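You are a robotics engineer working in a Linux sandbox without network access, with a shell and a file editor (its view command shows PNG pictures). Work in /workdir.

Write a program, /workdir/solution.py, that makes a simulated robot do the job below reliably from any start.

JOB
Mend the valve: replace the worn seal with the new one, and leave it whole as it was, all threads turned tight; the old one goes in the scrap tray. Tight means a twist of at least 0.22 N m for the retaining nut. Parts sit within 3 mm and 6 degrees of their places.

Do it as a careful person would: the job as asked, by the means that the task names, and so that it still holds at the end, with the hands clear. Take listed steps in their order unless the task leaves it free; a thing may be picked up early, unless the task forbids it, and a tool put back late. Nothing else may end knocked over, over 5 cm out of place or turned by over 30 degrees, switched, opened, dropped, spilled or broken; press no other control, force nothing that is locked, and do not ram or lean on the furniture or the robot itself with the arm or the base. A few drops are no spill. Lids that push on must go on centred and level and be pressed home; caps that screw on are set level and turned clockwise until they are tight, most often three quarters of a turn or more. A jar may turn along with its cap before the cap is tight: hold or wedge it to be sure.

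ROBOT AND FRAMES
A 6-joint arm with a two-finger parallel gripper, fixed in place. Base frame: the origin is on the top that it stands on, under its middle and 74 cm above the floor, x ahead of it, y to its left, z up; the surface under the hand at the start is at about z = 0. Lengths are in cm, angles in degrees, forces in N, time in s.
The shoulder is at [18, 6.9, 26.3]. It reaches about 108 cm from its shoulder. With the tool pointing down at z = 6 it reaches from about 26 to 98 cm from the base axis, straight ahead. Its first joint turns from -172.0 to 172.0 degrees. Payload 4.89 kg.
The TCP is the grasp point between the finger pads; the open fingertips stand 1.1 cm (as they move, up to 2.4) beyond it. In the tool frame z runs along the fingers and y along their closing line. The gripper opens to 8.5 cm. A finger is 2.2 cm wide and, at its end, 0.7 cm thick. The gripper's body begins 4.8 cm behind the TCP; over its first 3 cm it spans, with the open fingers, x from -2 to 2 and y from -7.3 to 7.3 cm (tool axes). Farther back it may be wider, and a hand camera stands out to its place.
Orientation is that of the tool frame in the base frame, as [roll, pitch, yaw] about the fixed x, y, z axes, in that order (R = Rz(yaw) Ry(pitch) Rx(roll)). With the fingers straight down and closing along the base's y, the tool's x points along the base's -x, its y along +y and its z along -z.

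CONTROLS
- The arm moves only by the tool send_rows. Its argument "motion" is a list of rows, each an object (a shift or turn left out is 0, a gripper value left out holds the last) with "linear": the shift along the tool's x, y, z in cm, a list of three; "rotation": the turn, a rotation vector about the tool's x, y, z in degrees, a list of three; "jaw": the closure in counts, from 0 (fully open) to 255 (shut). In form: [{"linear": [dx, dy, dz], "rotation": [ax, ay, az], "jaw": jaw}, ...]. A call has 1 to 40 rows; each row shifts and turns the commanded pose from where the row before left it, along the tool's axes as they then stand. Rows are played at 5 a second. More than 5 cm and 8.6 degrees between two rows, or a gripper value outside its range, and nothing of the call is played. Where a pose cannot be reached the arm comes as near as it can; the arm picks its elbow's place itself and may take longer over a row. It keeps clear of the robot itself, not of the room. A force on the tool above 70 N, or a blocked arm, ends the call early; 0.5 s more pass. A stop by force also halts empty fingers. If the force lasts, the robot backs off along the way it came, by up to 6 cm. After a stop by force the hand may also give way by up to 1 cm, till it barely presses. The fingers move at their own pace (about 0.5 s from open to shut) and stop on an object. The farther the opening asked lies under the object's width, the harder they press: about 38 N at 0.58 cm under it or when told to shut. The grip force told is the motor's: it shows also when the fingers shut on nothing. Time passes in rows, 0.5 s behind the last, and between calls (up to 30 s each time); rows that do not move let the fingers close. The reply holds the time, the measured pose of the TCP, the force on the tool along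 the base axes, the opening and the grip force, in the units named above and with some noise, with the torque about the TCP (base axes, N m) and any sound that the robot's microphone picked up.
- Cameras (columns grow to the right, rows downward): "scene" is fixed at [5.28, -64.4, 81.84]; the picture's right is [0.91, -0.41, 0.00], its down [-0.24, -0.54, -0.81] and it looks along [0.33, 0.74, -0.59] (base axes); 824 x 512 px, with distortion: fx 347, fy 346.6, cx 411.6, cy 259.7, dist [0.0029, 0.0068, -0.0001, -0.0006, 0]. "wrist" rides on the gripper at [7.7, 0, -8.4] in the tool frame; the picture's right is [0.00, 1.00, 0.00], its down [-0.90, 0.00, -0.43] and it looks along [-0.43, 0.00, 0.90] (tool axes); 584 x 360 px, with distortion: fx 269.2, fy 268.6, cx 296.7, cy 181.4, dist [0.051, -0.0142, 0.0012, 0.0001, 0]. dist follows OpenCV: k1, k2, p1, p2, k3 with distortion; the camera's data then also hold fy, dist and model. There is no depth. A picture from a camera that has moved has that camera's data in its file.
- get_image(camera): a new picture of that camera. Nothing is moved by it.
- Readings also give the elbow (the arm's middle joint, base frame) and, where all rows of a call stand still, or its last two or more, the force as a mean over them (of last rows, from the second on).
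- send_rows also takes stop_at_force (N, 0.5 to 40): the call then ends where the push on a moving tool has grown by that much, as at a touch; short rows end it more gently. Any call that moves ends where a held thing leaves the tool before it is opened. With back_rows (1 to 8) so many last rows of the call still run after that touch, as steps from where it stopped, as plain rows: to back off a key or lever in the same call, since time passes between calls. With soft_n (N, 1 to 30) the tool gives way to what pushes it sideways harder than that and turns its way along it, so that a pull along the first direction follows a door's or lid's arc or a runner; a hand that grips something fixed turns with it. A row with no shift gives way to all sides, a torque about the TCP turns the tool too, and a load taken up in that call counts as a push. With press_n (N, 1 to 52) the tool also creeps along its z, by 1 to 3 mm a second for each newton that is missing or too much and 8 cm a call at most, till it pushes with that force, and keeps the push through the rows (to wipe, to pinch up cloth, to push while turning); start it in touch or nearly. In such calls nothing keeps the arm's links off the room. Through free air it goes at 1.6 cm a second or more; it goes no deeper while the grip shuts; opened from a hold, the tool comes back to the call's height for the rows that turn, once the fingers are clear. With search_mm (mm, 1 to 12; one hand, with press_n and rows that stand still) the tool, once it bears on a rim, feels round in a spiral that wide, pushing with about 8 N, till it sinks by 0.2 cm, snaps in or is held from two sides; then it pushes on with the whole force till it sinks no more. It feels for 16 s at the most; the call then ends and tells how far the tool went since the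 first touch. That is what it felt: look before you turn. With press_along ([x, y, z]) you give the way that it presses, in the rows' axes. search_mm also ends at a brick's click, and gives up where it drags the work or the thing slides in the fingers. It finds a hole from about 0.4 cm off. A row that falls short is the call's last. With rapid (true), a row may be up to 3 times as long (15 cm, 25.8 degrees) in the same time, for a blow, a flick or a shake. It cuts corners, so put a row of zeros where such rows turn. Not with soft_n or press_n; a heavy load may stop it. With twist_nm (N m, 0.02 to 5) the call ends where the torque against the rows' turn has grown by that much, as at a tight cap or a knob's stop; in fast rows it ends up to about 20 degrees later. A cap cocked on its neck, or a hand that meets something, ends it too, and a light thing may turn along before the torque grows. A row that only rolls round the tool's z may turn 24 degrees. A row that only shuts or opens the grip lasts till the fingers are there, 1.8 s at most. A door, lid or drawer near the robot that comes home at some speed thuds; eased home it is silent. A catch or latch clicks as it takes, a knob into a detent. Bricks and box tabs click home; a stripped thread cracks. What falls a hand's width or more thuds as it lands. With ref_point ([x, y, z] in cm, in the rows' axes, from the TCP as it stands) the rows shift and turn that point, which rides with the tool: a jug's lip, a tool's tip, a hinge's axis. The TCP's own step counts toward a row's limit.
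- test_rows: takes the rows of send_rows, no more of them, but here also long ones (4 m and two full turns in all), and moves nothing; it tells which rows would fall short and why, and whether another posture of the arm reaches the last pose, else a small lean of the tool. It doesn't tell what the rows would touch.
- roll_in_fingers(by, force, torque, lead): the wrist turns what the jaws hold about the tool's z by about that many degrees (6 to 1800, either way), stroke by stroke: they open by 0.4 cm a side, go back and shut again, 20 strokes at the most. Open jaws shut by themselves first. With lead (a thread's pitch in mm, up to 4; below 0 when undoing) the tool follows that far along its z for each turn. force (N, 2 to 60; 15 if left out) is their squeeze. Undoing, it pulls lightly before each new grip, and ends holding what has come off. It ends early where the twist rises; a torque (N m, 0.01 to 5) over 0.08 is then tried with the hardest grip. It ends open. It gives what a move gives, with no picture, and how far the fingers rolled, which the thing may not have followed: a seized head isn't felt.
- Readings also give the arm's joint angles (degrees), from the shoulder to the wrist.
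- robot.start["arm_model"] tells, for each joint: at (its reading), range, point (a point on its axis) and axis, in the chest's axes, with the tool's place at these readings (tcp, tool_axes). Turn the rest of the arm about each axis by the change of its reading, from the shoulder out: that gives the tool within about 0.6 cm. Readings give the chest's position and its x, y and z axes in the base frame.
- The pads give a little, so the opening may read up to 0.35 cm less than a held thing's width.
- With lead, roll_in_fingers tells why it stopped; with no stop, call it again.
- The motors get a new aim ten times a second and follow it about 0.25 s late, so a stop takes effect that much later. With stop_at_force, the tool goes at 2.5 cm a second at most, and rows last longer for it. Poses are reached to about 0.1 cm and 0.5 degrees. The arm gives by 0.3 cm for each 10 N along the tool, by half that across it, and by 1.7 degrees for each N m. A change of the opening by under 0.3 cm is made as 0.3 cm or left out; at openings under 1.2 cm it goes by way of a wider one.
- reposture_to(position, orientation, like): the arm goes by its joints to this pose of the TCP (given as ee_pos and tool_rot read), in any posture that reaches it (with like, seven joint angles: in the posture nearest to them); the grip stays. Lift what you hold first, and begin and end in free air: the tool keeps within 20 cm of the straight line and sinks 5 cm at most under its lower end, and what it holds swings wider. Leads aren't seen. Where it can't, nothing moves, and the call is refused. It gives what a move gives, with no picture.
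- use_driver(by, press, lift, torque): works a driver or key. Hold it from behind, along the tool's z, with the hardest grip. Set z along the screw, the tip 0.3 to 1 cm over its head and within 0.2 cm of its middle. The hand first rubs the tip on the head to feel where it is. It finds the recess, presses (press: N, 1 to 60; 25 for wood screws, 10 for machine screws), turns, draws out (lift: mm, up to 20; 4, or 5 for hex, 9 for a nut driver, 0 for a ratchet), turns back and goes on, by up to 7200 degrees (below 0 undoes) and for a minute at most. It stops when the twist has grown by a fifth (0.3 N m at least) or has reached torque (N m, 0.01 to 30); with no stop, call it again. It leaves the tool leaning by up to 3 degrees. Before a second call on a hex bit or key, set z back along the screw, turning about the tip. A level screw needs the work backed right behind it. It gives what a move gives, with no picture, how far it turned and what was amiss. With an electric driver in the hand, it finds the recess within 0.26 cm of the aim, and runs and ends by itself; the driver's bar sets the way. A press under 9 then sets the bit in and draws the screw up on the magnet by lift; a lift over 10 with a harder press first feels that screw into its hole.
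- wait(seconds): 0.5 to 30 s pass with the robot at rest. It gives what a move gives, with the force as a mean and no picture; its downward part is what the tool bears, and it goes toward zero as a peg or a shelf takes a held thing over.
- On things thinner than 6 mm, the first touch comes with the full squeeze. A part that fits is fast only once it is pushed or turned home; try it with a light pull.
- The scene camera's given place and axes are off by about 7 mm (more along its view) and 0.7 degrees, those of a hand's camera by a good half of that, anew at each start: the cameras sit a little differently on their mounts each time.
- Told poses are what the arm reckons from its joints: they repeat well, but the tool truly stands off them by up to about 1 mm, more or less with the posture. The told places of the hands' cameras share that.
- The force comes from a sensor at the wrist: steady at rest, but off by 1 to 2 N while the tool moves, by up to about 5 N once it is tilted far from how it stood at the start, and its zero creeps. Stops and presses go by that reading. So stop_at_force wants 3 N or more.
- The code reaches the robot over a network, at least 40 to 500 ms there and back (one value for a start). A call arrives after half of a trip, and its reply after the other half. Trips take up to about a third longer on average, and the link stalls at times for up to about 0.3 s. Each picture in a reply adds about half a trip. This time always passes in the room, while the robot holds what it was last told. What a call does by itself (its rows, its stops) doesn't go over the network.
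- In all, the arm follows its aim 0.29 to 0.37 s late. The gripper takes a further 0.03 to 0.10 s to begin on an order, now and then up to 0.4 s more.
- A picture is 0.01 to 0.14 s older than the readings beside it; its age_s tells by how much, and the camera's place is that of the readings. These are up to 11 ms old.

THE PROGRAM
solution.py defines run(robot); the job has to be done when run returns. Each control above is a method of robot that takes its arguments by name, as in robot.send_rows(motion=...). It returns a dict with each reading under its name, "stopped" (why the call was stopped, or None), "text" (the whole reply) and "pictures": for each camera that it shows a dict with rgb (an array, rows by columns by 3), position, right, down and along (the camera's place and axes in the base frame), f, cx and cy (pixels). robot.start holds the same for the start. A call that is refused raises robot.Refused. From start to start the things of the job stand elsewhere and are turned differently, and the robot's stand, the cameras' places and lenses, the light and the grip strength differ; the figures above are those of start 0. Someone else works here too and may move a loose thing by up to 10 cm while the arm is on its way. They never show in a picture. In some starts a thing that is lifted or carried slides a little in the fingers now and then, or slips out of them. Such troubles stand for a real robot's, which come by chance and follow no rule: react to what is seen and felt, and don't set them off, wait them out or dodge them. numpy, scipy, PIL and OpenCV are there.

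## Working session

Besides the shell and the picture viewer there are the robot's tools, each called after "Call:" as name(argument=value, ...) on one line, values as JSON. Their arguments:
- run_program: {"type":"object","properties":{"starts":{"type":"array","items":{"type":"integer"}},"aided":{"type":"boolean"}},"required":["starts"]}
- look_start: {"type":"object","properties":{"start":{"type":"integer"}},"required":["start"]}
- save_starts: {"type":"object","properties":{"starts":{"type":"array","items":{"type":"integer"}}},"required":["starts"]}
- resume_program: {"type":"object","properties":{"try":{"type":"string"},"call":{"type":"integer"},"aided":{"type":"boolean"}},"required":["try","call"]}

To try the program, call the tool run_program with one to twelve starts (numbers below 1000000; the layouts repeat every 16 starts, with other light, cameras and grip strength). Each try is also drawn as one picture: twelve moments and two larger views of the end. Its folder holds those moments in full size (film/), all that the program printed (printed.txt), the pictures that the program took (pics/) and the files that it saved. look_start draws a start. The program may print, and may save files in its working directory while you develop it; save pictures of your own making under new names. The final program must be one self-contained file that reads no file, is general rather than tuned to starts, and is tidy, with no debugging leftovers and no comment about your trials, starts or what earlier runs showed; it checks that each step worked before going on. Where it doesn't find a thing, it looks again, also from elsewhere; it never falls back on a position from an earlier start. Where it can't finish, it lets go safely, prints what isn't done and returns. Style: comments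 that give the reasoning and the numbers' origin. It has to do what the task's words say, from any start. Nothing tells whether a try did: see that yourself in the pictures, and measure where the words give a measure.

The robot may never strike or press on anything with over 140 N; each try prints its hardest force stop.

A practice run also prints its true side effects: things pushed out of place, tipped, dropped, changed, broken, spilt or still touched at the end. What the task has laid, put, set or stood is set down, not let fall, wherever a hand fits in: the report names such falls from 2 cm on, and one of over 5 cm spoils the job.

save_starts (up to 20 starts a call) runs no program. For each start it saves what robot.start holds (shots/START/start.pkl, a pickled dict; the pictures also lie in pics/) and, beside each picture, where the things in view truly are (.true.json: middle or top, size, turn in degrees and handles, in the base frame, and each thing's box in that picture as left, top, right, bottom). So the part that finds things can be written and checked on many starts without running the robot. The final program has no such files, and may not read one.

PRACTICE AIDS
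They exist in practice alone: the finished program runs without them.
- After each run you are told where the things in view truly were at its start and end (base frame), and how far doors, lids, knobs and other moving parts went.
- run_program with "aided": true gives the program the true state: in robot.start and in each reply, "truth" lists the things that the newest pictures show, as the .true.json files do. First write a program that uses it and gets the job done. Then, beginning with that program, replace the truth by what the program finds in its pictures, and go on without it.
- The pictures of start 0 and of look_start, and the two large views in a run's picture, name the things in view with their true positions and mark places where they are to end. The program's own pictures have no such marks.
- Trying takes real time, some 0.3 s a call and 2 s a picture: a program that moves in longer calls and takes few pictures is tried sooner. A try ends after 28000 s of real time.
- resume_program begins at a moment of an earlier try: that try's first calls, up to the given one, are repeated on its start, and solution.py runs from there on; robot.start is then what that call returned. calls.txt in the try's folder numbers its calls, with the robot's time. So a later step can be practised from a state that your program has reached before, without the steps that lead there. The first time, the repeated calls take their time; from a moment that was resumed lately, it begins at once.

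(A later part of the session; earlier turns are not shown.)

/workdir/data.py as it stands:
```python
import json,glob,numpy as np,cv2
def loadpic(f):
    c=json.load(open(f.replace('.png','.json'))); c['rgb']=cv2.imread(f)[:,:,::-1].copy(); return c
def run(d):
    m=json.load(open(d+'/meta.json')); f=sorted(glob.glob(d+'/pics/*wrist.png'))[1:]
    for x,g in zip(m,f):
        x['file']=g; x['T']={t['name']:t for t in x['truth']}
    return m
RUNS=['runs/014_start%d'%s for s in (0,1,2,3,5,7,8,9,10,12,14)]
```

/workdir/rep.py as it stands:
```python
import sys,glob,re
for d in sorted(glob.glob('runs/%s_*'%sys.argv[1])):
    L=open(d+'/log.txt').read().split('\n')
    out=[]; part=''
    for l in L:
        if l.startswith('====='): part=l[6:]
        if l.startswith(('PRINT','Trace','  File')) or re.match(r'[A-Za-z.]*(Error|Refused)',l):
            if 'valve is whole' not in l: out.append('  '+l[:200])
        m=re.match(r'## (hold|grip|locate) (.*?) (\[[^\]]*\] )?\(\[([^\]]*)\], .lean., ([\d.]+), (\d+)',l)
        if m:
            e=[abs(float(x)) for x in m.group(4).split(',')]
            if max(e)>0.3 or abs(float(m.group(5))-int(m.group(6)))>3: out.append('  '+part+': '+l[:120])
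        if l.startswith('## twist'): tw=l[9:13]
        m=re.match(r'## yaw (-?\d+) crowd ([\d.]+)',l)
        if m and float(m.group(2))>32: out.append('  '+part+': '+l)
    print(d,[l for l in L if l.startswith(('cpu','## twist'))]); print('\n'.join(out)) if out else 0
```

Call:
run_program(starts=[71,76,68,54,160,161,162,163,165,168,169,170], aided=true)

```text
start 71: the program ran to its end; ended at 943 s after 353 calls; force stops 0; side effects: none; picture: runs/037_start71/film.png
truly, at the start (base frame, cm): new seal middle [76.1, 5.3, 0.8], turned -74.0 degrees; piston middle [60.0, 6.8, 9.2], turned 0.0 degrees; float middle [60.0, 6.8, 13.6], turned 0.0 degrees; retaining nut middle [60.0, 6.8, 16.7], turned 0.0 degrees; flush button middle [60.0, 6.8, 20.0], turned 0.0 degrees; worn seal middle [60.0, 6.8, 5.8], turned 0.0 degrees; valve scrap top [91.0, 9.0, 0.4], turned -148.0 degrees
truly, at the end (base frame, cm): new seal middle [60.0, 6.8, 5.8], turned -75.0 degrees; piston middle [59.9, 6.8, 9.2], turned 10.0 degrees; float middle [60.0, 6.8, 13.6], turned 0.0 degrees; retaining nut middle [60.0, 6.8, 16.8], turned 63.0 degrees; flush button middle [60.0, 6.8, 20.0], turned 1.0 degrees; worn seal middle [91.1, 8.8, 1.2], turned 37.0 degrees; valve scrap top [91.0, 9.0, 0.4], turned -148.0 degrees
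new seal: the fingers are empty; trying again
The valve is whole on its new seal, the nut is tight, and the worn seal lies in the scrap tray.

start 76: the program ran to its end; ended at 870 s after 300 calls; force stops 0; side effects: none; picture: runs/037_start76/film.png
truly, at the start (base frame, cm): new seal middle [75.6, -2.1, 0.8], turned 150.0 degrees; piston middle [60.0, -8.2, 9.2], turned 0.0 degrees; float middle [60.0, -8.2, 13.6], turned 0.0 degrees; retaining nut middle [60.0, -8.2, 16.7], turned 0.0 degrees; flush button middle [60.0, -8.2, 20.0], turned 0.0 degrees; worn seal middle [60.0, -8.2, 5.8], turned 0.0 degrees; valve scrap top [78.8, -19.1, 0.4], turned -56.0 degrees; leaflet middle [64.9, 18.2, 13.3], turned -9.0 degrees
truly, at the end (base frame, cm): new seal middle [59.9, -8.2, 5.8], turned 152.0 degrees; piston middle [60.1, -8.2, 9.2], turned 10.0 degrees; float middle [60.1, -8.2, 13.6], turned 11.0 degrees; retaining nut middle [60.0, -8.2, 16.8], turned 53.0 degrees; flush button middle [60.0, -8.2, 20.0], turned 10.0 degrees; worn seal middle [78.7, -19.2, 1.2], turned 109.0 degrees; valve scrap top [78.8, -19.0, 0.4], turned -56.0 degrees
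flush button: the fingers did not close on it; trying again
The valve is whole on its new seal, the nut is tight, and the worn seal lies in the scrap tray.

start 68: the program ran to its end; ended at 919 s after 303 calls; force stops 0; side effects: none; picture: runs/037_start68/film.png
truly, at the start (base frame, cm): new seal middle [62.9, 2.4, 0.8], turned -66.0 degrees; piston middle [50.0, -3.2, 9.2], turned 0.0 degrees; float middle [50.0, -3.2, 13.6], turned 0.0 degrees; retaining nut middle [50.0, -3.2, 16.7], turned 0.0 degrees; flush button middle [50.0, -3.2, 20.0], turned 0.0 degrees; worn seal middle [50.0, -3.2, 5.8], turned 0.0 degrees; valve scrap top [75.2, -15.3, 0.4], turned -7.0 degrees
truly, at the end (base frame, cm): new seal middle [50.0, -3.2, 5.8], turned -63.0 degrees; piston middle [50.1, -3.2, 9.2], turned 9.0 degrees; float middle [50.0, -3.3, 13.6], turned 30.0 degrees; retaining nut middle [50.0, -3.2, 16.7], turned 61.0 degrees; flush button middle [50.0, -3.2, 20.0], turned -1.0 degrees; worn seal middle [75.3, -15.1, 1.2], turned 0.0 degrees; valve scrap top [75.2, -15.3, 0.4], turned -7.0 degrees
The valve is whole on its new seal, the nut is tight, and the worn seal lies in the scrap tray.

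start 54: the program ran to its end; ended at 1370 s after 553 calls; force stops 0; side effects: none; picture: runs/037_start54/film.png
truly, at the start (base frame, cm): new seal middle [29.4, 52.2, 0.8], turned 117.0 degrees; piston middle [23.5, 40.2, 9.2], turned 45.0 degrees; float middle [23.5, 40.2, 13.6], turned 45.0 degrees; retaining nut middle [23.5, 40.2, 16.7], turned 45.0 degrees; flush button middle [23.5, 40.2, 20.0], turned 45.0 degrees; worn seal middle [23.5, 40.2, 5.8], turned 45.0 degrees; valve scrap top [49.7, 53.5, 0.4], turned 50.0 degrees
truly, at the end (base frame, cm): new seal middle [23.5, 40.2, 5.8], turned 78.0 degrees; piston middle [23.4, 40.1, 9.2], turned 65.0 degrees; float middle [23.5, 40.2, 13.6], turned -24.0 degrees; retaining nut middle [23.5, 40.2, 16.8], turned 165.0 degrees; flush button middle [44.6, 44.5, 1.3], turned -3.0 degrees; worn seal middle [49.9, 53.6, 1.2], turned 54.0 degrees; valve scrap top [49.9, 53.9, 0.4], turned 50.0 degrees; scrap tray middle [49.9, 53.9, 1.1], turned 50.0 degrees
flush button: it slipped out of the fingers; trying again
flush button: the fingers did not close on it; trying again
flush button: the fingers did not close on it; trying again
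flush button: the fingers did not close on it; trying again
flush button: the fingers did not close on it; trying again
flush button: the fingers did not close on it; trying again
flush button: the fingers did not close on it; trying again
flush button: the fingers did not close on it; trying again
Stopped: the flush button failed 8 times. Not done: put on the flush button.

start 160: the program ran to its end; ended at 1038 s after 425 calls; force stops 0; side effects: none; picture: runs/037_start160/film.png
truly, at the start (base frame, cm): new seal middle [65.3, -32.8, 0.8], turned 51.0 degrees; piston middle [54.3, -23.5, 9.2], turned -45.0 degrees; float middle [54.3, -23.5, 13.6], turned -45.0 degrees; retaining nut middle [54.3, -23.5, 16.7], turned -45.0 degrees; flush button middle [54.3, -23.5, 20.0], turned -45.0 degrees; worn seal middle [54.3, -23.5, 5.8], turned -45.0 degrees; valve scrap top [78.5, -43.2, 0.4], turned -44.0 degrees
truly, at the end (base frame, cm): new seal middle [54.3, -23.5, 5.8], turned 42.0 degrees; piston middle [54.4, -23.5, 9.2], turned -25.0 degrees; float middle [54.3, -23.5, 13.6], turned -45.0 degrees; retaining nut middle [54.3, -23.5, 16.8], turned 8.0 degrees; flush button middle [54.3, -23.5, 20.0], turned -35.0 degrees; worn seal middle [78.9, -43.6, 1.2], turned -73.0 degrees; valve scrap top [78.9, -43.5, 0.4], turned -44.0 degrees
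retaining nut: it slipped out of the fingers; trying again
The valve is whole on its new seal, the nut is tight, and the worn seal lies in the scrap tray.

start 161: the program ran to its end; ended at 908 s after 338 calls; force stops 0; side effects: none; picture: runs/037_start161/film.png
truly, at the start (base frame, cm): new seal middle [72.7, 1.6, 0.8], turned 11.0 degrees; piston middle [55.0, 6.8, 9.2], turned 0.0 degrees; float middle [55.0, 6.8, 13.6], turned 0.0 degrees; retaining nut middle [55.0, 6.8, 16.7], turned 0.0 degrees; flush button middle [55.0, 6.8, 20.0], turned 0.0 degrees; worn seal middle [55.0, 6.8, 5.8], turned 0.0 degrees; valve scrap top [85.0, 13.6, 0.4], turned -25.0 degrees
truly, at the end (base frame, cm): new seal middle [55.0, 6.8, 5.8], turned -42.0 degrees; piston middle [55.0, 6.9, 9.2], turned -2.0 degrees; float middle [55.0, 6.7, 13.6], turned 6.0 degrees; retaining nut middle [55.0, 6.8, 16.8], turned 39.0 degrees; flush button middle [55.0, 6.8, 20.0], turned -1.0 degrees; worn seal middle [85.2, 13.8, 1.2], turned 71.0 degrees; valve scrap top [85.0, 13.6, 0.4], turned -25.0 degrees
retaining nut: it slipped out of the fingers; trying again
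The valve is whole on its new seal, the nut is tight, and the worn seal lies in the scrap tray.

start 162: the program ran to its end; ended at 879 s after 280 calls; force stops 0; side effects: none; picture: runs/037_start162/film.png
truly, at the start (base frame, cm): new seal middle [73.9, 3.7, 0.8], turned -126.0 degrees; piston middle [55.0, 6.8, 9.2], turned 0.0 degrees; float middle [55.0, 6.8, 13.6], turned 0.0 degrees; retaining nut middle [55.0, 6.8, 16.7], turned 0.0 degrees; flush button middle [55.0, 6.8, 20.0], turned 0.0 degrees; worn seal middle [55.0, 6.8, 5.8], turned 0.0 degrees; valve scrap top [90.5, 6.6, 0.4], turned 16.0 degrees; leaflet middle [57.7, 28.7, 13.3], turned -8.0 degrees
truly, at the end (base frame, cm): new seal middle [55.0, 6.8, 5.8], turned -152.0 degrees; piston middle [55.0, 6.8, 9.2], turned 20.0 degrees; float middle [55.1, 6.8, 13.6], turned -10.0 degrees; retaining nut middle [55.0, 6.8, 16.7], turned 49.0 degrees; flush button middle [55.0, 6.8, 20.0], turned -49.0 degrees; worn seal middle [90.6, 6.4, 1.2], turned -4.0 degrees; valve scrap top [90.6, 6.6, 0.4], turned 16.0 degrees; leaflet middle [57.7, 28.7, 13.3], turned -8.0 degrees
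The valve is whole on its new seal, the nut is tight, and the worn seal lies in the scrap tray.

start 163: the program ran to its end; ended at 865 s after 300 calls; force stops 0; side effects: none; picture: runs/037_start163/film.png
truly, at the start (base frame, cm): new seal middle [76.8, 4.2, 0.8], turned -28.0 degrees; piston middle [55.0, -3.2, 9.2], turned 0.0 degrees; float middle [55.0, -3.2, 13.6], turned 0.0 degrees; retaining nut middle [55.0, -3.2, 16.7], turned 0.0 degrees; flush button middle [55.0, -3.2, 20.0], turned 0.0 degrees; worn seal middle [55.0, -3.2, 5.8], turned 0.0 degrees; valve scrap top [83.3, -13.2, 0.4], turned 5.0 degrees
truly, at the end (base frame, cm): new seal middle [55.0, -3.2, 5.8], turned -25.0 degrees; piston middle [55.0, -3.2, 9.2], turned 20.0 degrees; float middle [55.1, -3.1, 13.6], turned -10.0 degrees; retaining nut middle [55.0, -3.2, 16.8], turned 61.0 degrees; flush button middle [55.0, -3.2, 20.0], turned 5.0 degrees; worn seal middle [83.3, -13.2, 1.2], turned -10.0 degrees; valve scrap top [83.3, -13.2, 0.4], turned 5.0 degrees
flush button: the fingers did not close on it; trying again
The valve is whole on its new seal, the nut is tight, and the worn seal lies in the scrap tray.

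start 165: the program ran to its end; ended at 874 s after 310 calls; force stops 0; side effects: none; picture: runs/037_start165/film.png
truly, at the start (base frame, cm): new seal middle [67.9, -8.6, 0.8], turned -121.0 degrees; piston middle [50.0, -3.2, 9.2], turned 0.0 degrees; float middle [50.0, -3.2, 13.6], turned 0.0 degrees; retaining nut middle [50.0, -3.2, 16.7], turned 0.0 degrees; flush button middle [50.0, -3.2, 20.0], turned 0.0 degrees; worn seal middle [50.0, -3.2, 5.8], turned 0.0 degrees; valve scrap top [83.8, -6.3, 0.4], turned -2.0 degrees
truly, at the end (base frame, cm): new seal middle [50.0, -3.2, 5.8], turned -129.0 degrees; piston middle [50.0, -3.3, 9.2], turned 11.0 degrees; float middle [50.0, -3.2, 13.6], turned 0.0 degrees; retaining nut middle [50.0, -3.2, 16.7], turned 60.0 degrees; flush button middle [50.0, -3.2, 20.0], turned -10.0 degrees; worn seal middle [83.8, -6.3, 1.2], turned 13.0 degrees; valve scrap top [83.8, -6.3, 0.4], turned -2.0 degrees
piston: it does not sit in its place; trying again
The valve is whole on its new seal, the nut is tight, and the worn seal lies in the scrap tray.

start 168: the program ran to its end; ended at 895 s after 297 calls; force stops 0; side effects: none; picture: runs/037_start168/film.png
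truly, at the start (base frame, cm): new seal middle [74.3, 20.4, 0.8], turned -92.0 degrees; piston middle [60.0, 16.8, 9.2], turned 0.0 degrees; float middle [60.0, 16.8, 13.6], turned 0.0 degrees; retaining nut middle [60.0, 16.8, 16.7], turned 0.0 degrees; flush button middle [60.0, 16.8, 20.0], turned 0.0 degrees; worn seal middle [60.0, 16.8, 5.8], turned 0.0 degrees; valve scrap top [77.9, 6.2, 0.4], turned 88.0 degrees
truly, at the end (base frame, cm): new seal middle [60.0, 16.8, 5.8], turned -82.0 degrees; piston middle [60.0, 16.7, 9.2], turned -50.0 degrees; float middle [59.9, 16.8, 13.6], turned -20.0 degrees; retaining nut middle [60.0, 16.8, 16.7], turned 84.0 degrees; flush button middle [60.0, 16.8, 20.0], turned 0.0 degrees; worn seal middle [77.7, 6.2, 1.2], turned -33.0 degrees; valve scrap top [77.9, 6.2, 0.4], turned 88.0 degrees; scrap tray middle [77.9, 6.2, 1.1], turned 88.0 degrees
The valve is whole on its new seal, the nut is tight, and the worn seal lies in the scrap tray.

start 169: the program ran to its end; ended at 864 s after 278 calls; force stops 0; side effects: none; picture: runs/037_start169/film.png
truly, at the start (base frame, cm): new seal middle [77.9, -1.6, 0.8], turned 90.0 degrees; piston middle [50.0, 6.8, 9.2], turned 0.0 degrees; float middle [50.0, 6.8, 13.6], turned 0.0 degrees; retaining nut middle [50.0, 6.8, 16.7], turned 0.0 degrees; flush button middle [50.0, 6.8, 20.0], turned 0.0 degrees; worn seal middle [50.0, 6.8, 5.8], turned 0.0 degrees; valve scrap top [67.6, 11.2, 0.4], turned -132.0 degrees; scrap tray middle [67.6, 11.2, 1.1], turned -132.0 degrees
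truly, at the end (base frame, cm): new seal middle [50.0, 6.8, 5.8], turned 120.0 degrees; piston middle [49.9, 6.8, 9.2], turned -9.0 degrees; float middle [50.0, 6.8, 13.6], turned 6.0 degrees; retaining nut middle [50.0, 6.8, 16.8], turned 50.0 degrees; flush button middle [50.0, 6.8, 20.0], turned 9.0 degrees; worn seal middle [67.7, 11.3, 1.2], turned 20.0 degrees; valve scrap top [67.6, 11.2, 0.4], turned -132.0 degrees; scrap tray middle [67.6, 11.2, 1.1], turned -132.0 degrees
The valve is whole on its new seal, the nut is tight, and the worn seal lies in the scrap tray.

start 170: the program ran to its end; ended at 843 s after 283 calls; force stops 0; side effects: none; picture: runs/037_start170/film.png
truly, at the start (base frame, cm): new seal middle [48.6, -40.3, 0.8], turned 173.0 degrees; piston middle [40.2, -30.5, 9.2], turned -45.0 degrees; float middle [40.2, -30.5, 13.6], turned -45.0 degrees; retaining nut middle [40.2, -30.5, 16.7], turned -45.0 degrees; flush button middle [40.2, -30.5, 20.0], turned -45.0 degrees; worn seal middle [40.2, -30.5, 5.8], turned -45.0 degrees; valve scrap top [62.6, -51.2, 0.4], turned -67.0 degrees
truly, at the end (base frame, cm): new seal middle [40.2, -30.6, 5.8], turned 127.0 degrees; piston middle [40.2, -30.6, 9.2], turned -35.0 degrees; float middle [40.2, -30.5, 13.6], turned -35.0 degrees; retaining nut middle [40.2, -30.5, 16.7], turned 25.0 degrees; flush button middle [40.2, -30.5, 20.0], turned -36.0 degrees; worn seal middle [62.5, -51.3, 1.2], turned -18.0 degrees; valve scrap top [62.6, -51.2, 0.4], turned -67.0 degrees
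The valve is whole on its new seal, the nut is tight, and the worn seal lies in the scrap tray.
```

```bash
cd /workdir && python3 rep.py 037; grep -n -B8 -A3 "did not close" runs/037_start76/log.txt | cut -c1-220; grep -n -B8 -A3 "did not close" runs/037_start163/log.txt | cut -c1-220
```

```text
runs/037_start160 ['## twist 0.6', 'cpu 35.754729393000005']
  worn seal scrap: ## hold worn seal ([-0.05, -0.03, 0.4], 'lean', 0.0, 1)
  worn seal scrap: ## hold worn seal ([-0.12, -0.01, 0.41], 'lean', 0.0, 1)
  PRINT retaining nut: it slipped out of the fingers; trying again
  retaining nut screw_on: ## locate retaining nut [66.76, -52.63, 2.56] ([1.06, -2.03, -1.17], 'lean', 180.0, 131)
  retaining nut screw_on: ## grip retaining nut ([1.0, -2.13, -1.17], 'lean', 180.0, 131)
runs/037_start161 ['## twist 0.66', 'cpu 23.499047973']
  PRINT retaining nut: it slipped out of the fingers; trying again
runs/037_start162 ['## twist 0.51', 'cpu 17.614399866']
  worn seal scrap: ## hold worn seal ([-0.04, -0.11, 0.31], 'lean', 0.0, 1)
  worn seal scrap: ## hold worn seal ([-0.0, -0.12, 0.31], 'lean', 1.0, 0)
runs/037_start163 ['## twist 0.57', 'cpu 20.263243464']
  worn seal scrap: ## hold worn seal ([-0.12, -0.09, 0.34], 'lean', 0.0, 1)
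  flush button put_on: ## grip flush button ([-4.5, 6.12, -0.05], 'lean', 0.0, 0)
  PRINT flush button: the fingers did not close on it; trying again
runs/037_start165 ['## twist 0.49', 'cpu 22.694258359000003']
  worn seal scrap: ## hold worn seal ([0.04, -0.03, 0.32], 'lean', 0.0, 0)
  PRINT piston: it does not sit in its place; trying again
  piston put_on: ## grip piston ([-0.11, 0.07, 0.55], 'lean', 0.0, 0)
runs/037_start168 ['## twist 0.49', 'cpu 17.980218715']
  retaining nut take_off: ## hold retaining nut ([-0.01, -0.01, 0.31], 'lean', 1.0, 2)
  worn seal scrap: ## hold worn seal ([0.01, -0.06, 0.35], 'lean', 0.0, 1)
  worn seal scrap: ## hold worn seal ([-0.08, -0.12, 0.4], 'lean', 0.0, 1)
runs/037_start169 ['## twist 0.66', 'cpu 17.722970928']
runs/037_start170 ['## twist 0.73', 'cpu 18.755995186']
  retaining nut take_off: ## hold retaining nut ([0.07, -0.05, 0.34], 'lean', 1.0, 1)
  retaining nut take_off: ## hold retaining nut ([-0.03, 0.03, 0.35], 'lean', 0.0, 1)
  worn seal scrap: ## hold worn seal ([-0.12, -0.01, 0.32], 'lean', 0.0, 0)
  worn seal scrap: ## hold worn seal ([0.01, -0.07, 0.35], 'lean', 0.0, 0)
runs/037_start54 ['## twist 0.7000000000000001', 'cpu 86.16357020699999']
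  PRINT flush button: it slipped out of the fingers; trying again
  flush button put_on: ## locate flush button [49.7, 53.34, -0.06] ([5.1, 8.84, -0.11], 'lean', 0.0, 0)
  flush button put_on: ## grip flush button ([5.12, 8.81, -0.05], 'lean', 0.0, 0)
  PRINT flush button: the fingers did not close on it; trying again
  flush button put_on: ## locate flush button [49.72, 53.31, -0.05] ([5.12, 8.81, -0.1], 'lean', 0.0, 0)
  flush button put_on: ## grip flush button ([5.13, 8.85, -0.05], 'lean', 0.0, 0)
  PRINT flush button: the fingers did not close on it; trying again
  flush button put_on: ## locate flush button [49.75, 53.37, -0.03] ([5.15, 8.87, -0.08], 'lean', 0.0, 0)
  flush button put_on: ## grip flush button ([5.17, 8.87, -0.05], 'lean', 0.0, 0)
  PRINT flush button: the fingers did not close on it; trying again
  flush button put_on: ## locate flush button [49.79, 53.45, -0.03] ([5.19, 8.95, -0.08], 'lean', 0.0, 0)
  flush button put_on: ## grip flush button ([5.19, 9.0, -0.05], 'lean', 0.0, 0)
  PRINT flush button: the fingers did not close on it; trying again
  flush button put_on: ## locate flush button [49.79, 53.53, -0.03] ([5.19, 9.03, -0.08], 'lean', 0.0, 0)
  flush button put_on: ## grip flush button ([5.21, 9.05, -0.05], 'lean', 0.0, 0)
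  PRINT flush button: the fingers did not close on it; trying again
  flush button put_on: ## locate flush button [49.81, 53.51, -0.02] ([5.21, 9.01, -0.07], 'lean', 0.0, 0)
  flush button put_on: ## grip flush button ([5.22, 9.02, -0.05], 'lean', 0.0, 0)
  PRINT flush button: the fingers did not close on it; trying again
  flush button put_on: ## locate flush button [49.85, 53.53, -0.03] ([5.25, 9.03, -0.08], 'lean', 0.0, 0)
  flush button put_on: ## grip flush button ([5.26, 9.02, -0.05], 'lean', 0.0, 0)
  PRINT flush button: the fingers did not close on it; trying again
  PRINT Stopped: the flush button failed 8 times. Not done: put on the flush button.
runs/037_start68 ['## twist 0.55', 'cpu 20.161019786']
  float put_on: ## hold float ([0.05, 0.31, 0.0], 'lean', 0.0, 0)
runs/037_start71 ['## twist 0.62', 'cpu 28.093824851']
  retaining nut take_off: ## hold retaining nut ([0.05, 0.02, 0.36], 'lean', 1.0, 1)
  new seal put_on: ## grip new seal ([2.52, 5.61, 0.0], 'lean', 0.0, 0)
  PRINT new seal: the fingers are empty; trying again
runs/037_start76 ['## twist 0.75', 'cpu 20.029176576999998']
  retaining nut take_off: ## hold retaining nut ([0.0, -0.02, 0.33], 'lean', 0.0, 1)
  flush button put_on: ## grip flush button ([6.37, -5.97, -0.05], 'lean', 0.0, 0)
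  PRINT flush button: the fingers did not close on it; trying again
282-## locate flush button [44.04, -4.2, 0.0] ([-0.06, 0.0, -0.05], 'lean', 0.0, 0)
283-## yaw -5 crowd 0.0
284-259 take_standing/travel 797.0 [44.08, -4.13, 9.83] F [0.5, 0.3, 0.2] Tz 0.0 w 8.45   
285-260 look ['take_standing', 'look']
286-261 take_standing/jaws 798.6 [44.08, -4.13, 9.83] F [0.5, 0.2, 0.1] Tz 0.01 w 6.43   
287-262 take_standing/go 802.3 [43.96, -4.3, 2.91] F [0.7, -0.3, 0.7] Tz 0.01 w 6.43   
288-## grip flush button ([6.37, -5.97, -0.05], 'lean', 0.0, 0)
289-263 grip/jaws 804.0 [43.96, -4.29, 2.9] F [0.6, -0.1, 0.7] Tz 0.02 w 0.0   
290:PRINT flush button: the fingers did not close on it; trying again
291-264 clear_hand/jaws 805.5 [43.96, -4.29, 2.89] F [0.6, -0.1, 0.7] Tz 0.01 w 1.47   
292-265 clear_hand/shift 816.8 [43.97, -4.26, 28.12] F [0.4, -0.1, 0.0] Tz -0.01 w 1.47   
293-266 locate/jaws 818.4 [43.97, -4.26, 28.11] F [0.4, -0.2, -0.1] Tz -0.02 w 8.45   
282-## locate flush button [55.03, -19.01, 0.0] ([0.03, 0.19, -0.05], 'lean', 0.0, 0)
283-## yaw -5 crowd 0.0
284-259 take_standing/travel 787.2 [54.98, -19.04, 9.88] F [1.4, 0.1, -0.1] Tz 0.01 w 8.44   
285-260 look ['take_standing', 'look']
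286-261 take_standing/jaws 788.9 [54.98, -19.03, 9.89] F [1.4, 0.2, -0.1] Tz 0.0 w 6.42   
287-262 take_standing/go 792.6 [55.02, -19.07, 2.92] F [1.1, 0.6, 0.5] Tz 0.02 w 6.42   
288-## grip flush button ([-4.5, 6.12, -0.05], 'lean', 0.0, 0)
289-263 grip/jaws 794.4 [55.02, -19.07, 2.92] F [1.1, 0.7, 0.6] Tz 0.02 w 0.0   
290:PRINT flush button: the fingers did not close on it; trying again
291-264 clear_hand/jaws 795.9 [55.02, -19.07, 2.91] F [1.1, 0.6, 0.5] Tz 0.02 w 1.48   
292-265 clear_hand/shift 806.9 [55.02, -19.07, 27.82] F [1.4, 0.4, -0.3] Tz -0.01 w 1.48   
293-266 locate/jaws 808.6 [55.02, -19.06, 27.81] F [1.5, 0.3, -0.3] Tz 0.0 w 8.51   
```

```bash
cd /workdir && grep -n -A400 "slipped out" runs/037_start54/log.txt | grep -v "look \|test \|look_from" | cut -c1-220 | head -90
```

```text
309:PRINT flush button: it slipped out of the fingers; trying again
310-283 clear_hand/jaws 816.4 [37.51, 34.36, 11.95] F [-0.9, 0.0, 0.8] Tz 0.0 w 1.48   
311-284 clear_hand/shift 824.0 [37.49, 34.28, 27.86] F [-0.8, -0.2, 0.8] Tz 0.0 w 1.48   
312-## yaw 55 crowd 0.0
313-287 side_view/travel 828.7 [33.25, 31.57, 24.15] F [-0.6, 0.9, 2.3] Tz 0.03 w 1.48   
314-288 side_view/jaws 830.5 [33.24, 31.57, 24.14] F [-0.7, 0.7, 2.2] Tz 0.02 w 8.47   
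316-## stemfit flush button 1 0.29 18.39
317-## yaw 85 crowd 0.0
318-292 side_view/travel 833.6 [36.12, 37.65, 24.14] F [0.3, 1.6, 1.8] Tz 0.15 w 8.47   
319-293 side_view/jaws 834.9 [36.12, 37.64, 24.15] F [0.2, 1.4, 1.5] Tz 0.14 w 8.47   
321-## stemfit flush button 2 0.25 18.23
322-## yaw 25 crowd 3.0
323-297 side_view/travel 838.8 [27.53, 27.86, 24.0] F [-1.3, -0.2, 2.7] Tz -0.07 w 8.47   
324-298 side_view/jaws 840.2 [27.53, 27.86, 24.01] F [-1.2, -0.2, 2.4] Tz -0.06 w 8.47   
326-## stemfit flush button 3 0.25 18.21
327-## height flush button None [0.0, 2.5]
328-300 locate/jaws 841.7 [27.53, 27.86, 24.01] F [-1.2, -0.3, 2.4] Tz -0.07 w 8.47   
335-## fallen flush button 3 [37.0, 34.0, 0.0] -1.0 ([-9.12, -12.23, 0.9], 'lean', 90.0, 0)
350-## newcomers [[49.0, 53.0, 0.0], [45.0, 45.0, 0.0], [53.0, 54.0, 0.0], [47.0, 49.0, 0.0], [48.0, 57.0, 0.0], [26.0, 45.0, 0.0]] [44.6, 44.5, 1.3]
357-## fallen flush button 3 [49.0, 53.0, 0.0] 0.62 ([5.1, 8.84, -0.11], 'lean', 0.0, 0)
358-## locate flush button [49.7, 53.34, -0.06] ([5.1, 8.84, -0.11], 'lean', 0.0, 0)
359-## yaw -55 crowd 21.2
360-342 take_standing/travel 924.6 [49.79, 53.35, 9.85] F [-0.6, -0.4, 1.3] Tz 0.02 w 8.47   
362-344 take_standing/jaws 926.3 [49.78, 53.36, 9.86] F [-0.6, -0.3, 1.3] Tz 0.03 w 6.41   
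363-345 take_standing/go 930.0 [49.7, 53.33, 2.95] F [-0.3, -0.3, 0.9] Tz 0.03 w 6.41   
364-## grip flush button ([5.12, 8.81, -0.05], 'lean', 0.0, 0)
365-346 grip/jaws 931.6 [49.73, 53.33, 3.28] F [-0.8, 0.2, 6.1] Tz -0.01 w 2.55   
366-PRINT flush button: the fingers did not close on it; trying again
367-347 clear_hand/jaws 933.5 [49.72, 53.32, 3.29] F [-0.5, -0.5, 0.7] Tz 0.0 w 4.03   
368-348 clear_hand/shift 944.7 [49.68, 53.25, 27.72] F [-0.6, -0.1, 0.2] Tz -0.01 w 4.03   
369-## yaw 55 crowd 0.0
370-351 side_view/travel 950.6 [33.08, 31.61, 24.13] F [-0.3, 0.7, 2.2] Tz 0.05 w 4.03   
371-352 side_view/jaws 952.1 [33.07, 31.61, 24.13] F [-0.4, 0.8, 2.0] Tz 0.05 w 8.47   
373-## stemfit flush button 1 0.32 18.16
374-## yaw 85 crowd 0.0
375-356 side_view/travel 955.2 [36.14, 37.6, 24.08] F [0.4, 1.3, 1.5] Tz 0.1 w 8.47   
376-357 side_view/jaws 956.6 [36.15, 37.61, 24.1] F [0.4, 1.4, 1.8] Tz 0.11 w 8.47   
378-## stemfit flush button 2 0.26 18.27
379-## yaw 25 crowd 3.0
380-361 side_view/travel 960.5 [27.56, 27.84, 24.01] F [-1.0, 0.0, 2.3] Tz -0.06 w 8.47   
381-362 side_view/jaws 961.8 [27.56, 27.84, 24.02] F [-0.9, -0.1, 2.4] Tz -0.08 w 8.47   
383-## stemfit flush button 3 0.24 18.29
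384-## height flush button None [0.0, 2.5]
385-364 locate/jaws 963.4 [27.56, 27.85, 24.02] F [-0.9, -0.1, 2.4] Tz -0.06 w 8.47   
392-## fallen flush button 3 [50.0, 53.0, 0.0] 0.61 ([5.12, 8.81, -0.1], 'lean', 0.0, 0)
393-## locate flush button [49.72, 53.31, -0.05] ([5.12, 8.81, -0.1], 'lean', 0.0, 0)
394-## yaw -45 crowd 20.7
395-376 take_standing/travel 994.9 [49.8, 53.37, 9.82] F [-0.3, -0.1, 1.1] Tz 0.01 w 8.47   
397-378 take_standing/jaws 996.5 [49.8, 53.37, 9.83] F [-0.5, -0.1, 1.2] Tz 0.01 w 6.47   
398-379 take_standing/go 1000.3 [49.78, 53.31, 2.87] F [-0.5, 0.2, 1.3] Tz 0.02 w 6.47   
399-## grip flush button ([5.13, 8.85, -0.05], 'lean', 0.0, 0)
400-380 grip/jaws 1002.0 [49.83, 53.37, 3.28] F [-2.1, -1.6, 7.9] Tz 0.0 w 2.52   
401-PRINT flush button: the fingers did not close on it; trying again
402-381 clear_hand/jaws 1004.0 [49.83, 53.37, 3.28] F [-0.5, -0.3, 0.7] Tz -0.01 w 4.0   
403-382 clear_hand/shift 1015.1 [49.69, 53.29, 27.66] F [-0.4, -0.4, 0.8] Tz -0.01 w 4.0   
404-## yaw 55 crowd 0.0
405-385 side_view/travel 1020.9 [33.11, 31.64, 23.99] F [-0.2, 0.8, 2.2] Tz 0.06 w 4.0   
406-386 side_view/jaws 1022.4 [33.1, 31.64, 24.02] F [-0.3, 0.7, 2.3] Tz 0.04 w 8.47   
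408-## stemfit flush button 1 0.32 18.28
409-## yaw 85 crowd 0.0
410-390 side_view/travel 1025.5 [36.15, 37.63, 24.06] F [0.3, 1.9, 1.8] Tz 0.13 w 8.47   
411-391 side_view/jaws 1026.8 [36.16, 37.63, 24.07] F [0.3, 1.9, 1.8] Tz 0.13 w 8.47   
413-## stemfit flush button 2 0.28 18.24
414-## yaw 25 crowd 3.0
415-395 side_view/travel 1030.8 [27.61, 27.87, 24.2] F [-0.9, -0.2, 2.1] Tz -0.04 w 8.47   
416-396 side_view/jaws 1032.1 [27.6, 27.87, 24.2] F [-1.0, -0.0, 2.3] Tz -0.03 w 8.47   
418-## stemfit flush button 3 0.27 18.23
419-## height flush button None [0.0, 2.5]
420-398 locate/jaws 1033.7 [27.6, 27.87, 24.2] F [-1.0, -0.1, 2.2] Tz -0.04 w 8.47   
427-## fallen flush button 3 [50.0, 53.0, 0.0] 0.62 ([5.15, 8.87, -0.08], 'lean', 0.0, 0)
428-## locate flush button [49.75, 53.37, -0.03] ([5.15, 8.87, -0.08], 'lean', 0.0, 0)
429-## yaw -35 crowd 21.4
430-410 take_standing/travel 1064.8 [49.74, 53.3, 9.79] F [-0.3, -0.1, 0.8] Tz 0.0 w 8.47   
432-412 take_standing/jaws 1066.4 [49.76, 53.31, 9.82] F [-0.4, -0.1, 0.9] Tz 0.01 w 6.41   
433-413 take_standing/go 1070.2 [49.81, 53.39, 2.88] F [-0.7, -0.3, 0.7] Tz 0.02 w 6.41   
434-## grip flush button ([5.17, 8.87, -0.05], 'lean', 0.0, 0)
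435-414 grip/jaws 1072.3 [49.85, 53.44, 3.28] F [-1.6, -1.3, 8.0] Tz 0.01 w 2.41   
436-PRINT flush button: the fingers did not close on it; trying again
437-415 clear_hand/jaws 1074.3 [49.84, 53.44, 3.29] F [-0.4, -0.2, 0.7] Tz 0.01 w 3.97   
438-416 clear_hand/shift 1085.4 [49.71, 53.32, 27.64] F [-0.5, -0.4, 0.4] Tz -0.01 w 3.97   
439-## yaw 55 crowd 0.0
440-419 side_view/travel 1091.0 [33.25, 31.56, 24.0] F [-0.2, 0.4, 1.9] Tz 0.04 w 3.97   
441-420 side_view/jaws 1092.7 [33.25, 31.56, 24.0] F [-0.1, 0.4, 2.1] Tz 0.04 w 8.47   
443-## stemfit flush button 1 0.33 18.26
444-## yaw 85 crowd 0.0
445-424 side_view/travel 1095.8 [36.12, 37.63, 24.14] F [0.3, 1.5, 1.6] Tz 0.15 w 8.47   
446-425 side_view/jaws 1097.1 [36.12, 37.63, 24.16] F [0.3, 1.6, 1.5] Tz 0.17 w 8.47   
448-## stemfit flush button 2 0.28 18.24
449-## yaw 25 crowd 3.0
450-429 side_view/travel 1101.0 [27.61, 27.83, 24.08] F [-1.0, 0.0, 2.4] Tz -0.06 w 8.47   
```

```bash
cd /workdir && grep -n -B14 -A28 "does not sit" runs/037_start165/log.txt | cut -c1-220
```

```text
189-174 put_on/carry 493.2 [49.69, -3.45, 25.63] F [0.6, -2.8, -1.6] Tz 0.23 w 5.28 ([0.2, 0.4, -0.8], 0)  
190-## carry
191-175 look ['put_on', 'look']
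192-## hold piston ([0.06, -0.01, 0.03], 'lean', 0.0, 0)
193-176 persist/put_on 494.9 [49.69, -3.44, 24.22] F [0.9, -2.7, -0.2] Tz 0.27 w 5.28 ([0.3, 0.3, -0.8], 0)  
194-177 feed_down/shift 503.0 [49.82, -3.45, 10.01] F [-0.1, -2.6, 0.8] Tz 0.19 w 5.28 ([0.3, 0.4, -0.8], 0)  stopped in row 38: the force on the tool changed b
195-178 put_on/jaws 504.5 [49.82, -3.45, 10.01] F [-0.1, -2.8, -0.4] Tz 0.19 w 7.36 ([0.3, 0.2, -0.8], 0)  
196-179 put_on/go 506.2 [46.64, -7.33, 13.02] F [1.0, -2.9, -0.3] Tz 0.27 w 7.36   
197-## yaw 85 crowd 0.0
198-182 side_view/travel 509.6 [47.62, -15.87, 24.04] F [0.0, -0.7, 0.1] Tz 0.01 w 7.36   
199-183 side_view/jaws 511.1 [47.62, -15.87, 24.04] F [0.2, -0.7, 0.6] Tz 0.01 w 8.48   
200-184 look ['side_view', 'look']
201-## stemfit piston 1 0.46 6.98
202-## height piston 6.98 [6.6, 11.8]
203:PRINT piston: it does not sit in its place; trying again
204-185 clear_hand/jaws 512.8 [47.62, -15.87, 24.04] F [0.2, -0.7, 0.6] Tz 0.03 w 8.48   
205-186 clear_hand/shift 515.5 [47.6, -15.88, 28.03] F [0.1, -1.6, -0.2] Tz 0.02 w 8.48   
206-## yaw 85 crowd 0.0
207-189 side_view/travel 517.4 [47.6, -15.91, 24.0] F [0.3, -1.9, 0.7] Tz 0.06 w 8.48   
208-190 side_view/jaws 518.6 [47.6, -15.91, 24.01] F [0.3, -1.7, 0.7] Tz 0.06 w 8.48   
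209-191 look ['side_view', 'look']
210-## stemfit piston 1 0.48 7.15
211-## height piston 7.15 [6.6, 11.8]
212-## yaw 65 crowd 4.0
213-194 take_from_stem/travel 522.3 [47.37, -7.85, 13.55] F [0.9, -2.6, 0.5] Tz 0.22 w 8.48   
214-195 take_from_stem/jaws 523.8 [47.37, -7.85, 13.55] F [0.8, -2.4, 0.9] Tz 0.22 w 7.36   
215-196 take_from_stem/go 527.0 [49.79, -3.48, 10.56] F [0.4, -2.9, -0.2] Tz 0.2 w 7.36   
216-## grip piston ([-0.11, 0.07, 0.55], 'lean', 0.0, 0)
217-197 grip/jaws 528.5 [49.78, -3.51, 10.59] F [0.2, -2.6, 0.5] Tz 0.16 w 5.4   
218-198 take_from_stem/shift 535.9 [49.72, -3.61, 25.73] F [0.5, -2.4, -0.8] Tz 0.15 w 5.4 ([0.3, 0.4, -1.4], 0)  
219-199 look ['take_from_stem', 'look']
220-## hold piston ([0.01, 0.13, 0.09], 'lean', 1.0, 0)
221-## yaw 75 crowd 5.0
222-201 carry/go 537.4 [49.72, -3.61, 25.72] F [0.6, -2.4, -1.0] Tz 0.16 w 5.4 ([0.3, 0.4, -1.4], 0)  
223-203 put_on/carry 538.8 [49.74, -3.7, 26.2] F [0.2, -2.1, -1.3] Tz 0.08 w 5.4 ([0.2, 0.4, -1.4], 0)  
224-## carry
225-204 look ['put_on', 'look']
226-## hold piston ([0.03, 0.09, 0.06], 'lean', 1.0, 0)
227-205 persist/put_on 540.4 [49.85, -3.73, 24.8] F [0.5, -2.5, -0.9] Tz 0.14 w 5.4 ([0.1, 0.4, -1.4], 1)  
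228-206 feed_down/shift 548.6 [49.83, -3.7, 10.59] F [0.2, -2.6, 1.4] Tz 0.15 w 5.4 ([0.2, 0.4, -1.4], 0)  stopped in row 38: the force on the tool changed b
229-207 put_on/jaws 550.5 [49.83, -3.7, 10.59] F [0.4, -3.0, 0.8] Tz 0.12 w 7.36 ([0.2, 0.4, -1.4], 0)  
230-208 put_on/go 552.2 [48.2, -8.43, 13.61] F [0.3, -1.4, 0.0] Tz 0.08 w 7.36   
231-## yaw 85 crowd 0.0
```

```bash
cd /workdir && grep -n -B6 -A150 "PRINT retaining nut: it slipped out" runs/037_start160/log.txt | grep -v "look \|test \|look_from\|side_view" | cut -c1-220 | head -70
```

```text
245-224 take_standing/go 550.5 [48.3, -37.47, 2.53] F [0.7, -0.3, 0.3] Tz 0.0 w 6.81   
246-## grip retaining nut ([0.02, 0.06, -0.07], 'lean', 0.0, 0)
247-225 grip/jaws 552.0 [48.3, -37.47, 2.55] F [0.2, -0.7, 1.0] Tz 0.02 w 4.77   
248-## yaw -15 crowd 1.7
249-227 carry/go 553.6 [48.32, -37.48, 11.5] F [-0.1, 0.0, -1.4] Tz -0.04 w 4.77 ([-0.0, -0.0, -1.2], 0)  
250-229 put_on/carry 557.6 [54.71, -28.12, 24.81] F [-0.2, -0.2, -0.2] Tz -0.02 w 0.0 ([11.0, -22.5, -22.4], 131) ['heard: thud'] stopped in row 12: the held thing left the tool; t
251:PRINT retaining nut: it slipped out of the fingers; trying again
252-230 clear_hand/jaws 559.1 [54.71, -28.09, 24.8] F [0.1, -0.6, 0.1] Tz -0.02 w 1.47   
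253-231 clear_hand/shift 561.5 [54.69, -28.07, 28.0] F [-0.1, -1.0, -1.0] Tz -0.03 w 1.47   
254-## yaw 65 crowd 0.0
258-## stemfit retaining nut 1 0.2 15.43
259-## yaw 35 crowd 0.0
263-## stemfit retaining nut 2 0.25 15.37
264-## yaw 95 crowd 0.0
268-## stemfit retaining nut 3 0.26 15.38
269-## height retaining nut None [-0.9, 5.7]
270-247 locate/jaws 578.3 [48.03, -34.84, 24.15] F [0.4, -0.2, 1.1] Tz 0.01 w 8.52   
277-## fallen retaining nut 3 [48.0, -37.0, 0.0] 0 None
292-## newcomers [[67.0, -54.0, 0.0], [80.0, -44.0, 0.0], [68.0, -50.0, 0.0], [61.0, -77.0, 0.0], [76.0, -40.0, 0.0], [120.0, -22.0, 0.0]] [65.7, -50.6, 2.4]
299-## fallen retaining nut 3 [67.0, -54.0, 0.0] 0.89 ([1.06, -2.03, -1.17], 'lean', 180.0, 131)
300-## locate retaining nut [66.76, -52.63, 2.56] ([1.06, -2.03, -1.17], 'lean', 180.0, 131)
301-## righting [66.3, -52.9, 2.49] turned 71 tilt 30 -> -60 goal -90 cost 0.0
302-289 take_fallen/travel 651.2 [61.94, -55.44, 20.54] F [0.0, -1.0, 1.2] Tz 0.07 w 8.52   
303-290 take_fallen/jaws 652.7 [61.94, -55.44, 20.52] F [0.2, -0.8, 0.6] Tz 0.06 w 6.21   
304-291 stand_up/take_fallen 661.9 [66.24, -53.0, 2.49] F [-0.4, -1.1, 0.7] Tz 0.06 w 6.21   
305-## grip retaining nut ([1.0, -2.13, -1.17], 'lean', 180.0, 131)
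306-292 grip/jaws 663.5 [66.23, -53.01, 2.51] F [0.4, -1.1, 1.0] Tz 0.07 w 4.8   
307-293 take_fallen/go 665.7 [66.72, -53.7, 5.45] F [0.2, -0.5, -0.2] Tz 0.05 w 4.8 ([0.6, 0.3, -1.2], 180)  
309-## hold retaining nut ([-0.12, -0.03, -0.11], 'lean', 180.0, 180)
310-## park [4.0, -20.0, 0.0]
312-## yaw -65 crowd 0.0
313-297 carry/go 667.7 [66.72, -53.73, 8.95] F [-0.5, -1.6, -0.1] Tz 0.07 w 4.8 ([0.6, 0.3, -1.1], 180)  
314-299 hover/carry 673.1 [57.92, -44.66, 11.96] F [0.0, 0.0, -0.6] Tz -0.03 w 4.8 ([-0.0, -0.0, -1.4], 150)  
315-## carry
317-## hold retaining nut ([0.06, 0.21, 0.0], 'lean', 150.0, 150)
318-301 park/set_down 676.8 [58.07, -44.74, 5.39] F [1.2, -0.6, 1.9] Tz 0.16 w 4.8 ([0.2, 1.1, -0.7], 90)  
319-302 set_down/shift 679.8 [58.05, -44.72, 3.09] F [1.5, 0.3, 2.4] Tz 0.15 w 4.8 ([0.2, 1.1, -0.7], 90)  stopped in row 12: the force on the tool changed b
320-303 set_down/jaws 681.3 [58.05, -44.72, 3.09] F [1.4, 0.0, 2.1] Tz 0.17 w 6.24 ([0.6, 1.0, -0.7], 90)  
321-304 set_down/shift 683.4 [58.04, -44.72, 11.07] F [1.2, -0.4, 1.1] Tz 0.15 w 6.24   
322-305 locate/jaws 684.8 [58.04, -44.73, 11.07] F [1.2, -0.4, 0.8] Tz 0.08 w 8.52   
329-## fallen retaining nut 3 [58.0, -43.0, 0.0] 0.8 ([0.01, 0.05, -0.04], 'lean', 89.0, 90)
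330-## locate retaining nut [58.32, -44.94, 2.33] ([0.01, 0.05, -0.04], 'lean', 89.0, 90)
331-## righting [58.61, -43.65, 3.43] turned -63 tilt 0 -> -59 goal -30 cost 0.8
332-317 take_fallen/travel 707.9 [58.58, -43.61, 25.85] F [0.3, -0.6, 0.2] Tz 0.0 w 8.52   
333-318 take_fallen/jaws 709.4 [58.59, -43.61, 25.84] F [0.2, -0.5, 0.3] Tz 0.0 w 6.24   
334-319 stand_up/take_fallen 719.3 [58.59, -43.61, 3.31] F [-0.6, -0.2, -0.2] Tz 0.0 w 6.24   
335-## grip retaining nut ([-0.0, 0.09, -0.16], 'lean', 89.0, 90)
336-320 grip/jaws 720.8 [58.58, -43.6, 3.32] F [-0.5, -0.2, 0.5] Tz -0.01 w 4.71   
337-321 take_fallen/go 723.0 [58.86, -44.63, 6.42] F [0.8, -0.3, -0.1] Tz -0.05 w 4.71 ([-0.1, -0.2, -0.9], 90)  
339-## hold retaining nut ([0.06, 0.17, -0.15], 'lean', 89.0, 90)
340-## park [4.0, -20.0, 0.0]
341-## yaw -65 crowd 0.0
342-324 carry/go 725.0 [58.87, -44.63, 10.11] F [0.8, -0.5, -0.6] Tz -0.01 w 4.71 ([-0.1, -0.2, -0.9], 90)  
343-326 hover/carry 726.1 [58.11, -44.32, 11.84] F [0.6, -0.2, -0.8] Tz -0.01 w 4.71 ([-0.0, -0.2, -0.9], 90)  
344-## carry
346-## hold retaining nut ([0.01, 0.18, -0.13], 'lean', 89.0, 90)
347-328 park/set_down 729.7 [58.07, -44.32, 5.47] F [1.7, -1.0, 1.8] Tz 0.21 w 4.71 ([0.1, 0.7, -0.6], 31)  
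348-329 set_down/shift 732.8 [58.08, -44.35, 2.91] F [0.8, -0.1, 1.3] Tz 0.06 w 4.71 ([0.2, 0.6, -0.6], 30)  stopped in row 13: the force on the tool changed b
349-330 set_down/jaws 734.3 [58.08, -44.36, 2.91] F [0.7, -0.2, 1.7] Tz 0.03 w 6.21 ([0.0, 0.3, -1.5], 0)  
350-331 set_down/shift 736.4 [58.06, -44.34, 10.95] F [1.3, -0.2, 1.8] Tz 0.2 w 6.21   
351-332 locate/jaws 737.9 [58.06, -44.34, 10.94] F [1.5, -0.4, 1.7] Tz 0.15 w 8.49   
358-## fallen retaining nut 3 [58.0, -43.0, 0.0] 0.89 ([0.06, 0.08, -0.07], 'lean', 0.0, 0)
359-## locate retaining nut [58.16, -44.02, 0.0] ([0.06, 0.08, -0.07], 'lean', 0.0, 0)
360-## yaw -5 crowd 0.0
361-344 take_standing/travel 760.5 [58.16, -44.03, 9.44] F [0.4, 0.0, 0.5] Tz -0.01 w 8.49   
363-346 take_standing/jaws 762.1 [58.17, -44.04, 9.45] F [0.4, 0.0, 0.5] Tz -0.01 w 6.81   
364-347 take_standing/go 765.7 [58.21, -44.08, 2.56] F [0.5, 0.1, 0.5] Tz 0.0 w 6.81   
365-## grip retaining nut ([0.09, 0.06, -0.07], 'lean', 0.0, 0)
366-348 grip/jaws 767.2 [58.21, -44.07, 2.58] F [0.3, 0.2, 0.6] Tz 0.0 w 4.68   
367-## yaw -15 crowd 1.7
```

```bash
cd /workdir && cat off.py t35.py; grep -h "stemfit" runs/037*/log.txt | awk '{print $3,$4,$5,$6,$7}' | sort | column -c 200
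```

```text
import json,glob,pickle,numpy as np,cv2,importlib
import main as M
from data import loadpic
def load(d):
    m=json.load(open(d+'/meta.json')); fs=sorted(glob.glob(d+'/pics/*.png'),key=lambda f:int(f.split('/')[-1].split('_')[0]))[2:]
    T={}
    for x,f in zip(m,fs):
        x['file']=f
        for t in x['truth']:
            if 'centre' in t: T[t['name']]=t
            elif t['name']=='valve scrap': T['tray']={'centre':t['top'],'yaw':t['yaw']}
        x['T']=dict(T)
    return m
class FakeRobot:
    start={'arm_model':{'point':[[6.0,0,0]]},'ee_pos':[50,0,40],'tool_rot':[180,0,180],'grip_width':8.5}
def view(x,cam):
    return M.View(loadpic(x['file']),cam,x['w'] if x['cam']=='wrist' else None)
def job(d):
    import re
    m=load(d); line=[l for l in open(d+'/log.txt') if l.startswith('## valve')][0]
    nums=re.findall(r'\[([^\[\]]*)\]',line)
    valve=np.array(eval('['+nums[0]+']')); mount=np.array(eval('['+re.search(r'mount \[([^\]]*)\]',line).group(1)+']'))
    j=M.Job(FakeRobot()); j.arm.camera.mount=mount
    k=[i for i,x in enumerate(m) if x['cam']=='scene'][0]
    j.arm.camera.tint=np.array(m[k]['tint'])
    views=[view(x,j.arm.camera) for x in m[:k]]
    sc=view(m[k],M.Camera()); sc.camera.tint=sc.tint_at(valve+M.ROUND_PLATE)
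    j.table=M.Table(valve,views+[sc])
    j.arm.reachable_way=lambda *a:True
    return j,m,views
SURV=sorted(glob.glob('runs/018_*')+glob.glob('runs/019_*'))
from off import *
import sys,time
from multiprocessing import Pool
ORDER=[M.NEW_SEAL,M.PISTON,M.FLOAT,M.NUT,M.BUTTON]
def f(d):
    m=load(d); out=[]
    for x in m:
        if x['who'][0]!='side_view' or x['part'] is None: continue
        cam=M.Camera(); cam.mount=np.array(x['mount']); cam.tint=np.array(x['tint']); valve=np.array(x['valve']); v=view(x,cam)
        on={t['name']:t for t in x['truth'] if 'centre' in t and M.apart(np.array(t['centre']),valve)<1.5}
        parts=[p for p in ORDER if p.name in on]
        if 'worn seal' in on: parts=[M.WORN_SEAL]+parts
        qs=parts[-1:]+ORDER[len(parts):len(parts)+1]+([M.WORN_SEAL] if not parts else [])
        for p in qs:
            t0=time.process_time(); s,pose=M.fit_on_stem([v],p,valve); t=on.get(p.name)
            out.append((p.name,bool(t),round(float(s),2),pose and round(float(pose.lean)),t and t['tilt'],pose and round(float(pose.outward(p.shape.middle)[2]-(t['centre'][2] if t else 0)),2),d[5:],x['call'],time.process_time()-t0))
    return out
if __name__=='__main__':
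    R=sum(Pool(2).map(f,sorted(sum((glob.glob('runs/%s_*'%k) for k in sys.argv[1:]),[]))),[])
    for p in ORDER+[M.WORN_SEAL]:
        pos=sorted([r for r in R if r[0]==p.name and r[1]],key=lambda r:r[2]); neg=sorted([r for r in R if r[0]==p.name and not r[1]],key=lambda r:-r[2])
        print(p.name,'needed',round(max(0.7*p.support,0.4),2),len(pos),len(neg),'t',np.mean([r[-1] for r in pos+neg]).round(1))
        print('  low pos',[r[2:8] for r in pos[:4]],'median',pos and pos[len(pos)//2][2]); print('  high neg',[r[2:8] for r in neg[:4]],'median',neg and neg[len(neg)//2][2]); print('  off',[r[2:8] for r in pos if r[5] is None or abs(r[5])>0.18 or abs(r[3]-r[4])>3 or r[4]>3][:14])bash: column: command not found
```

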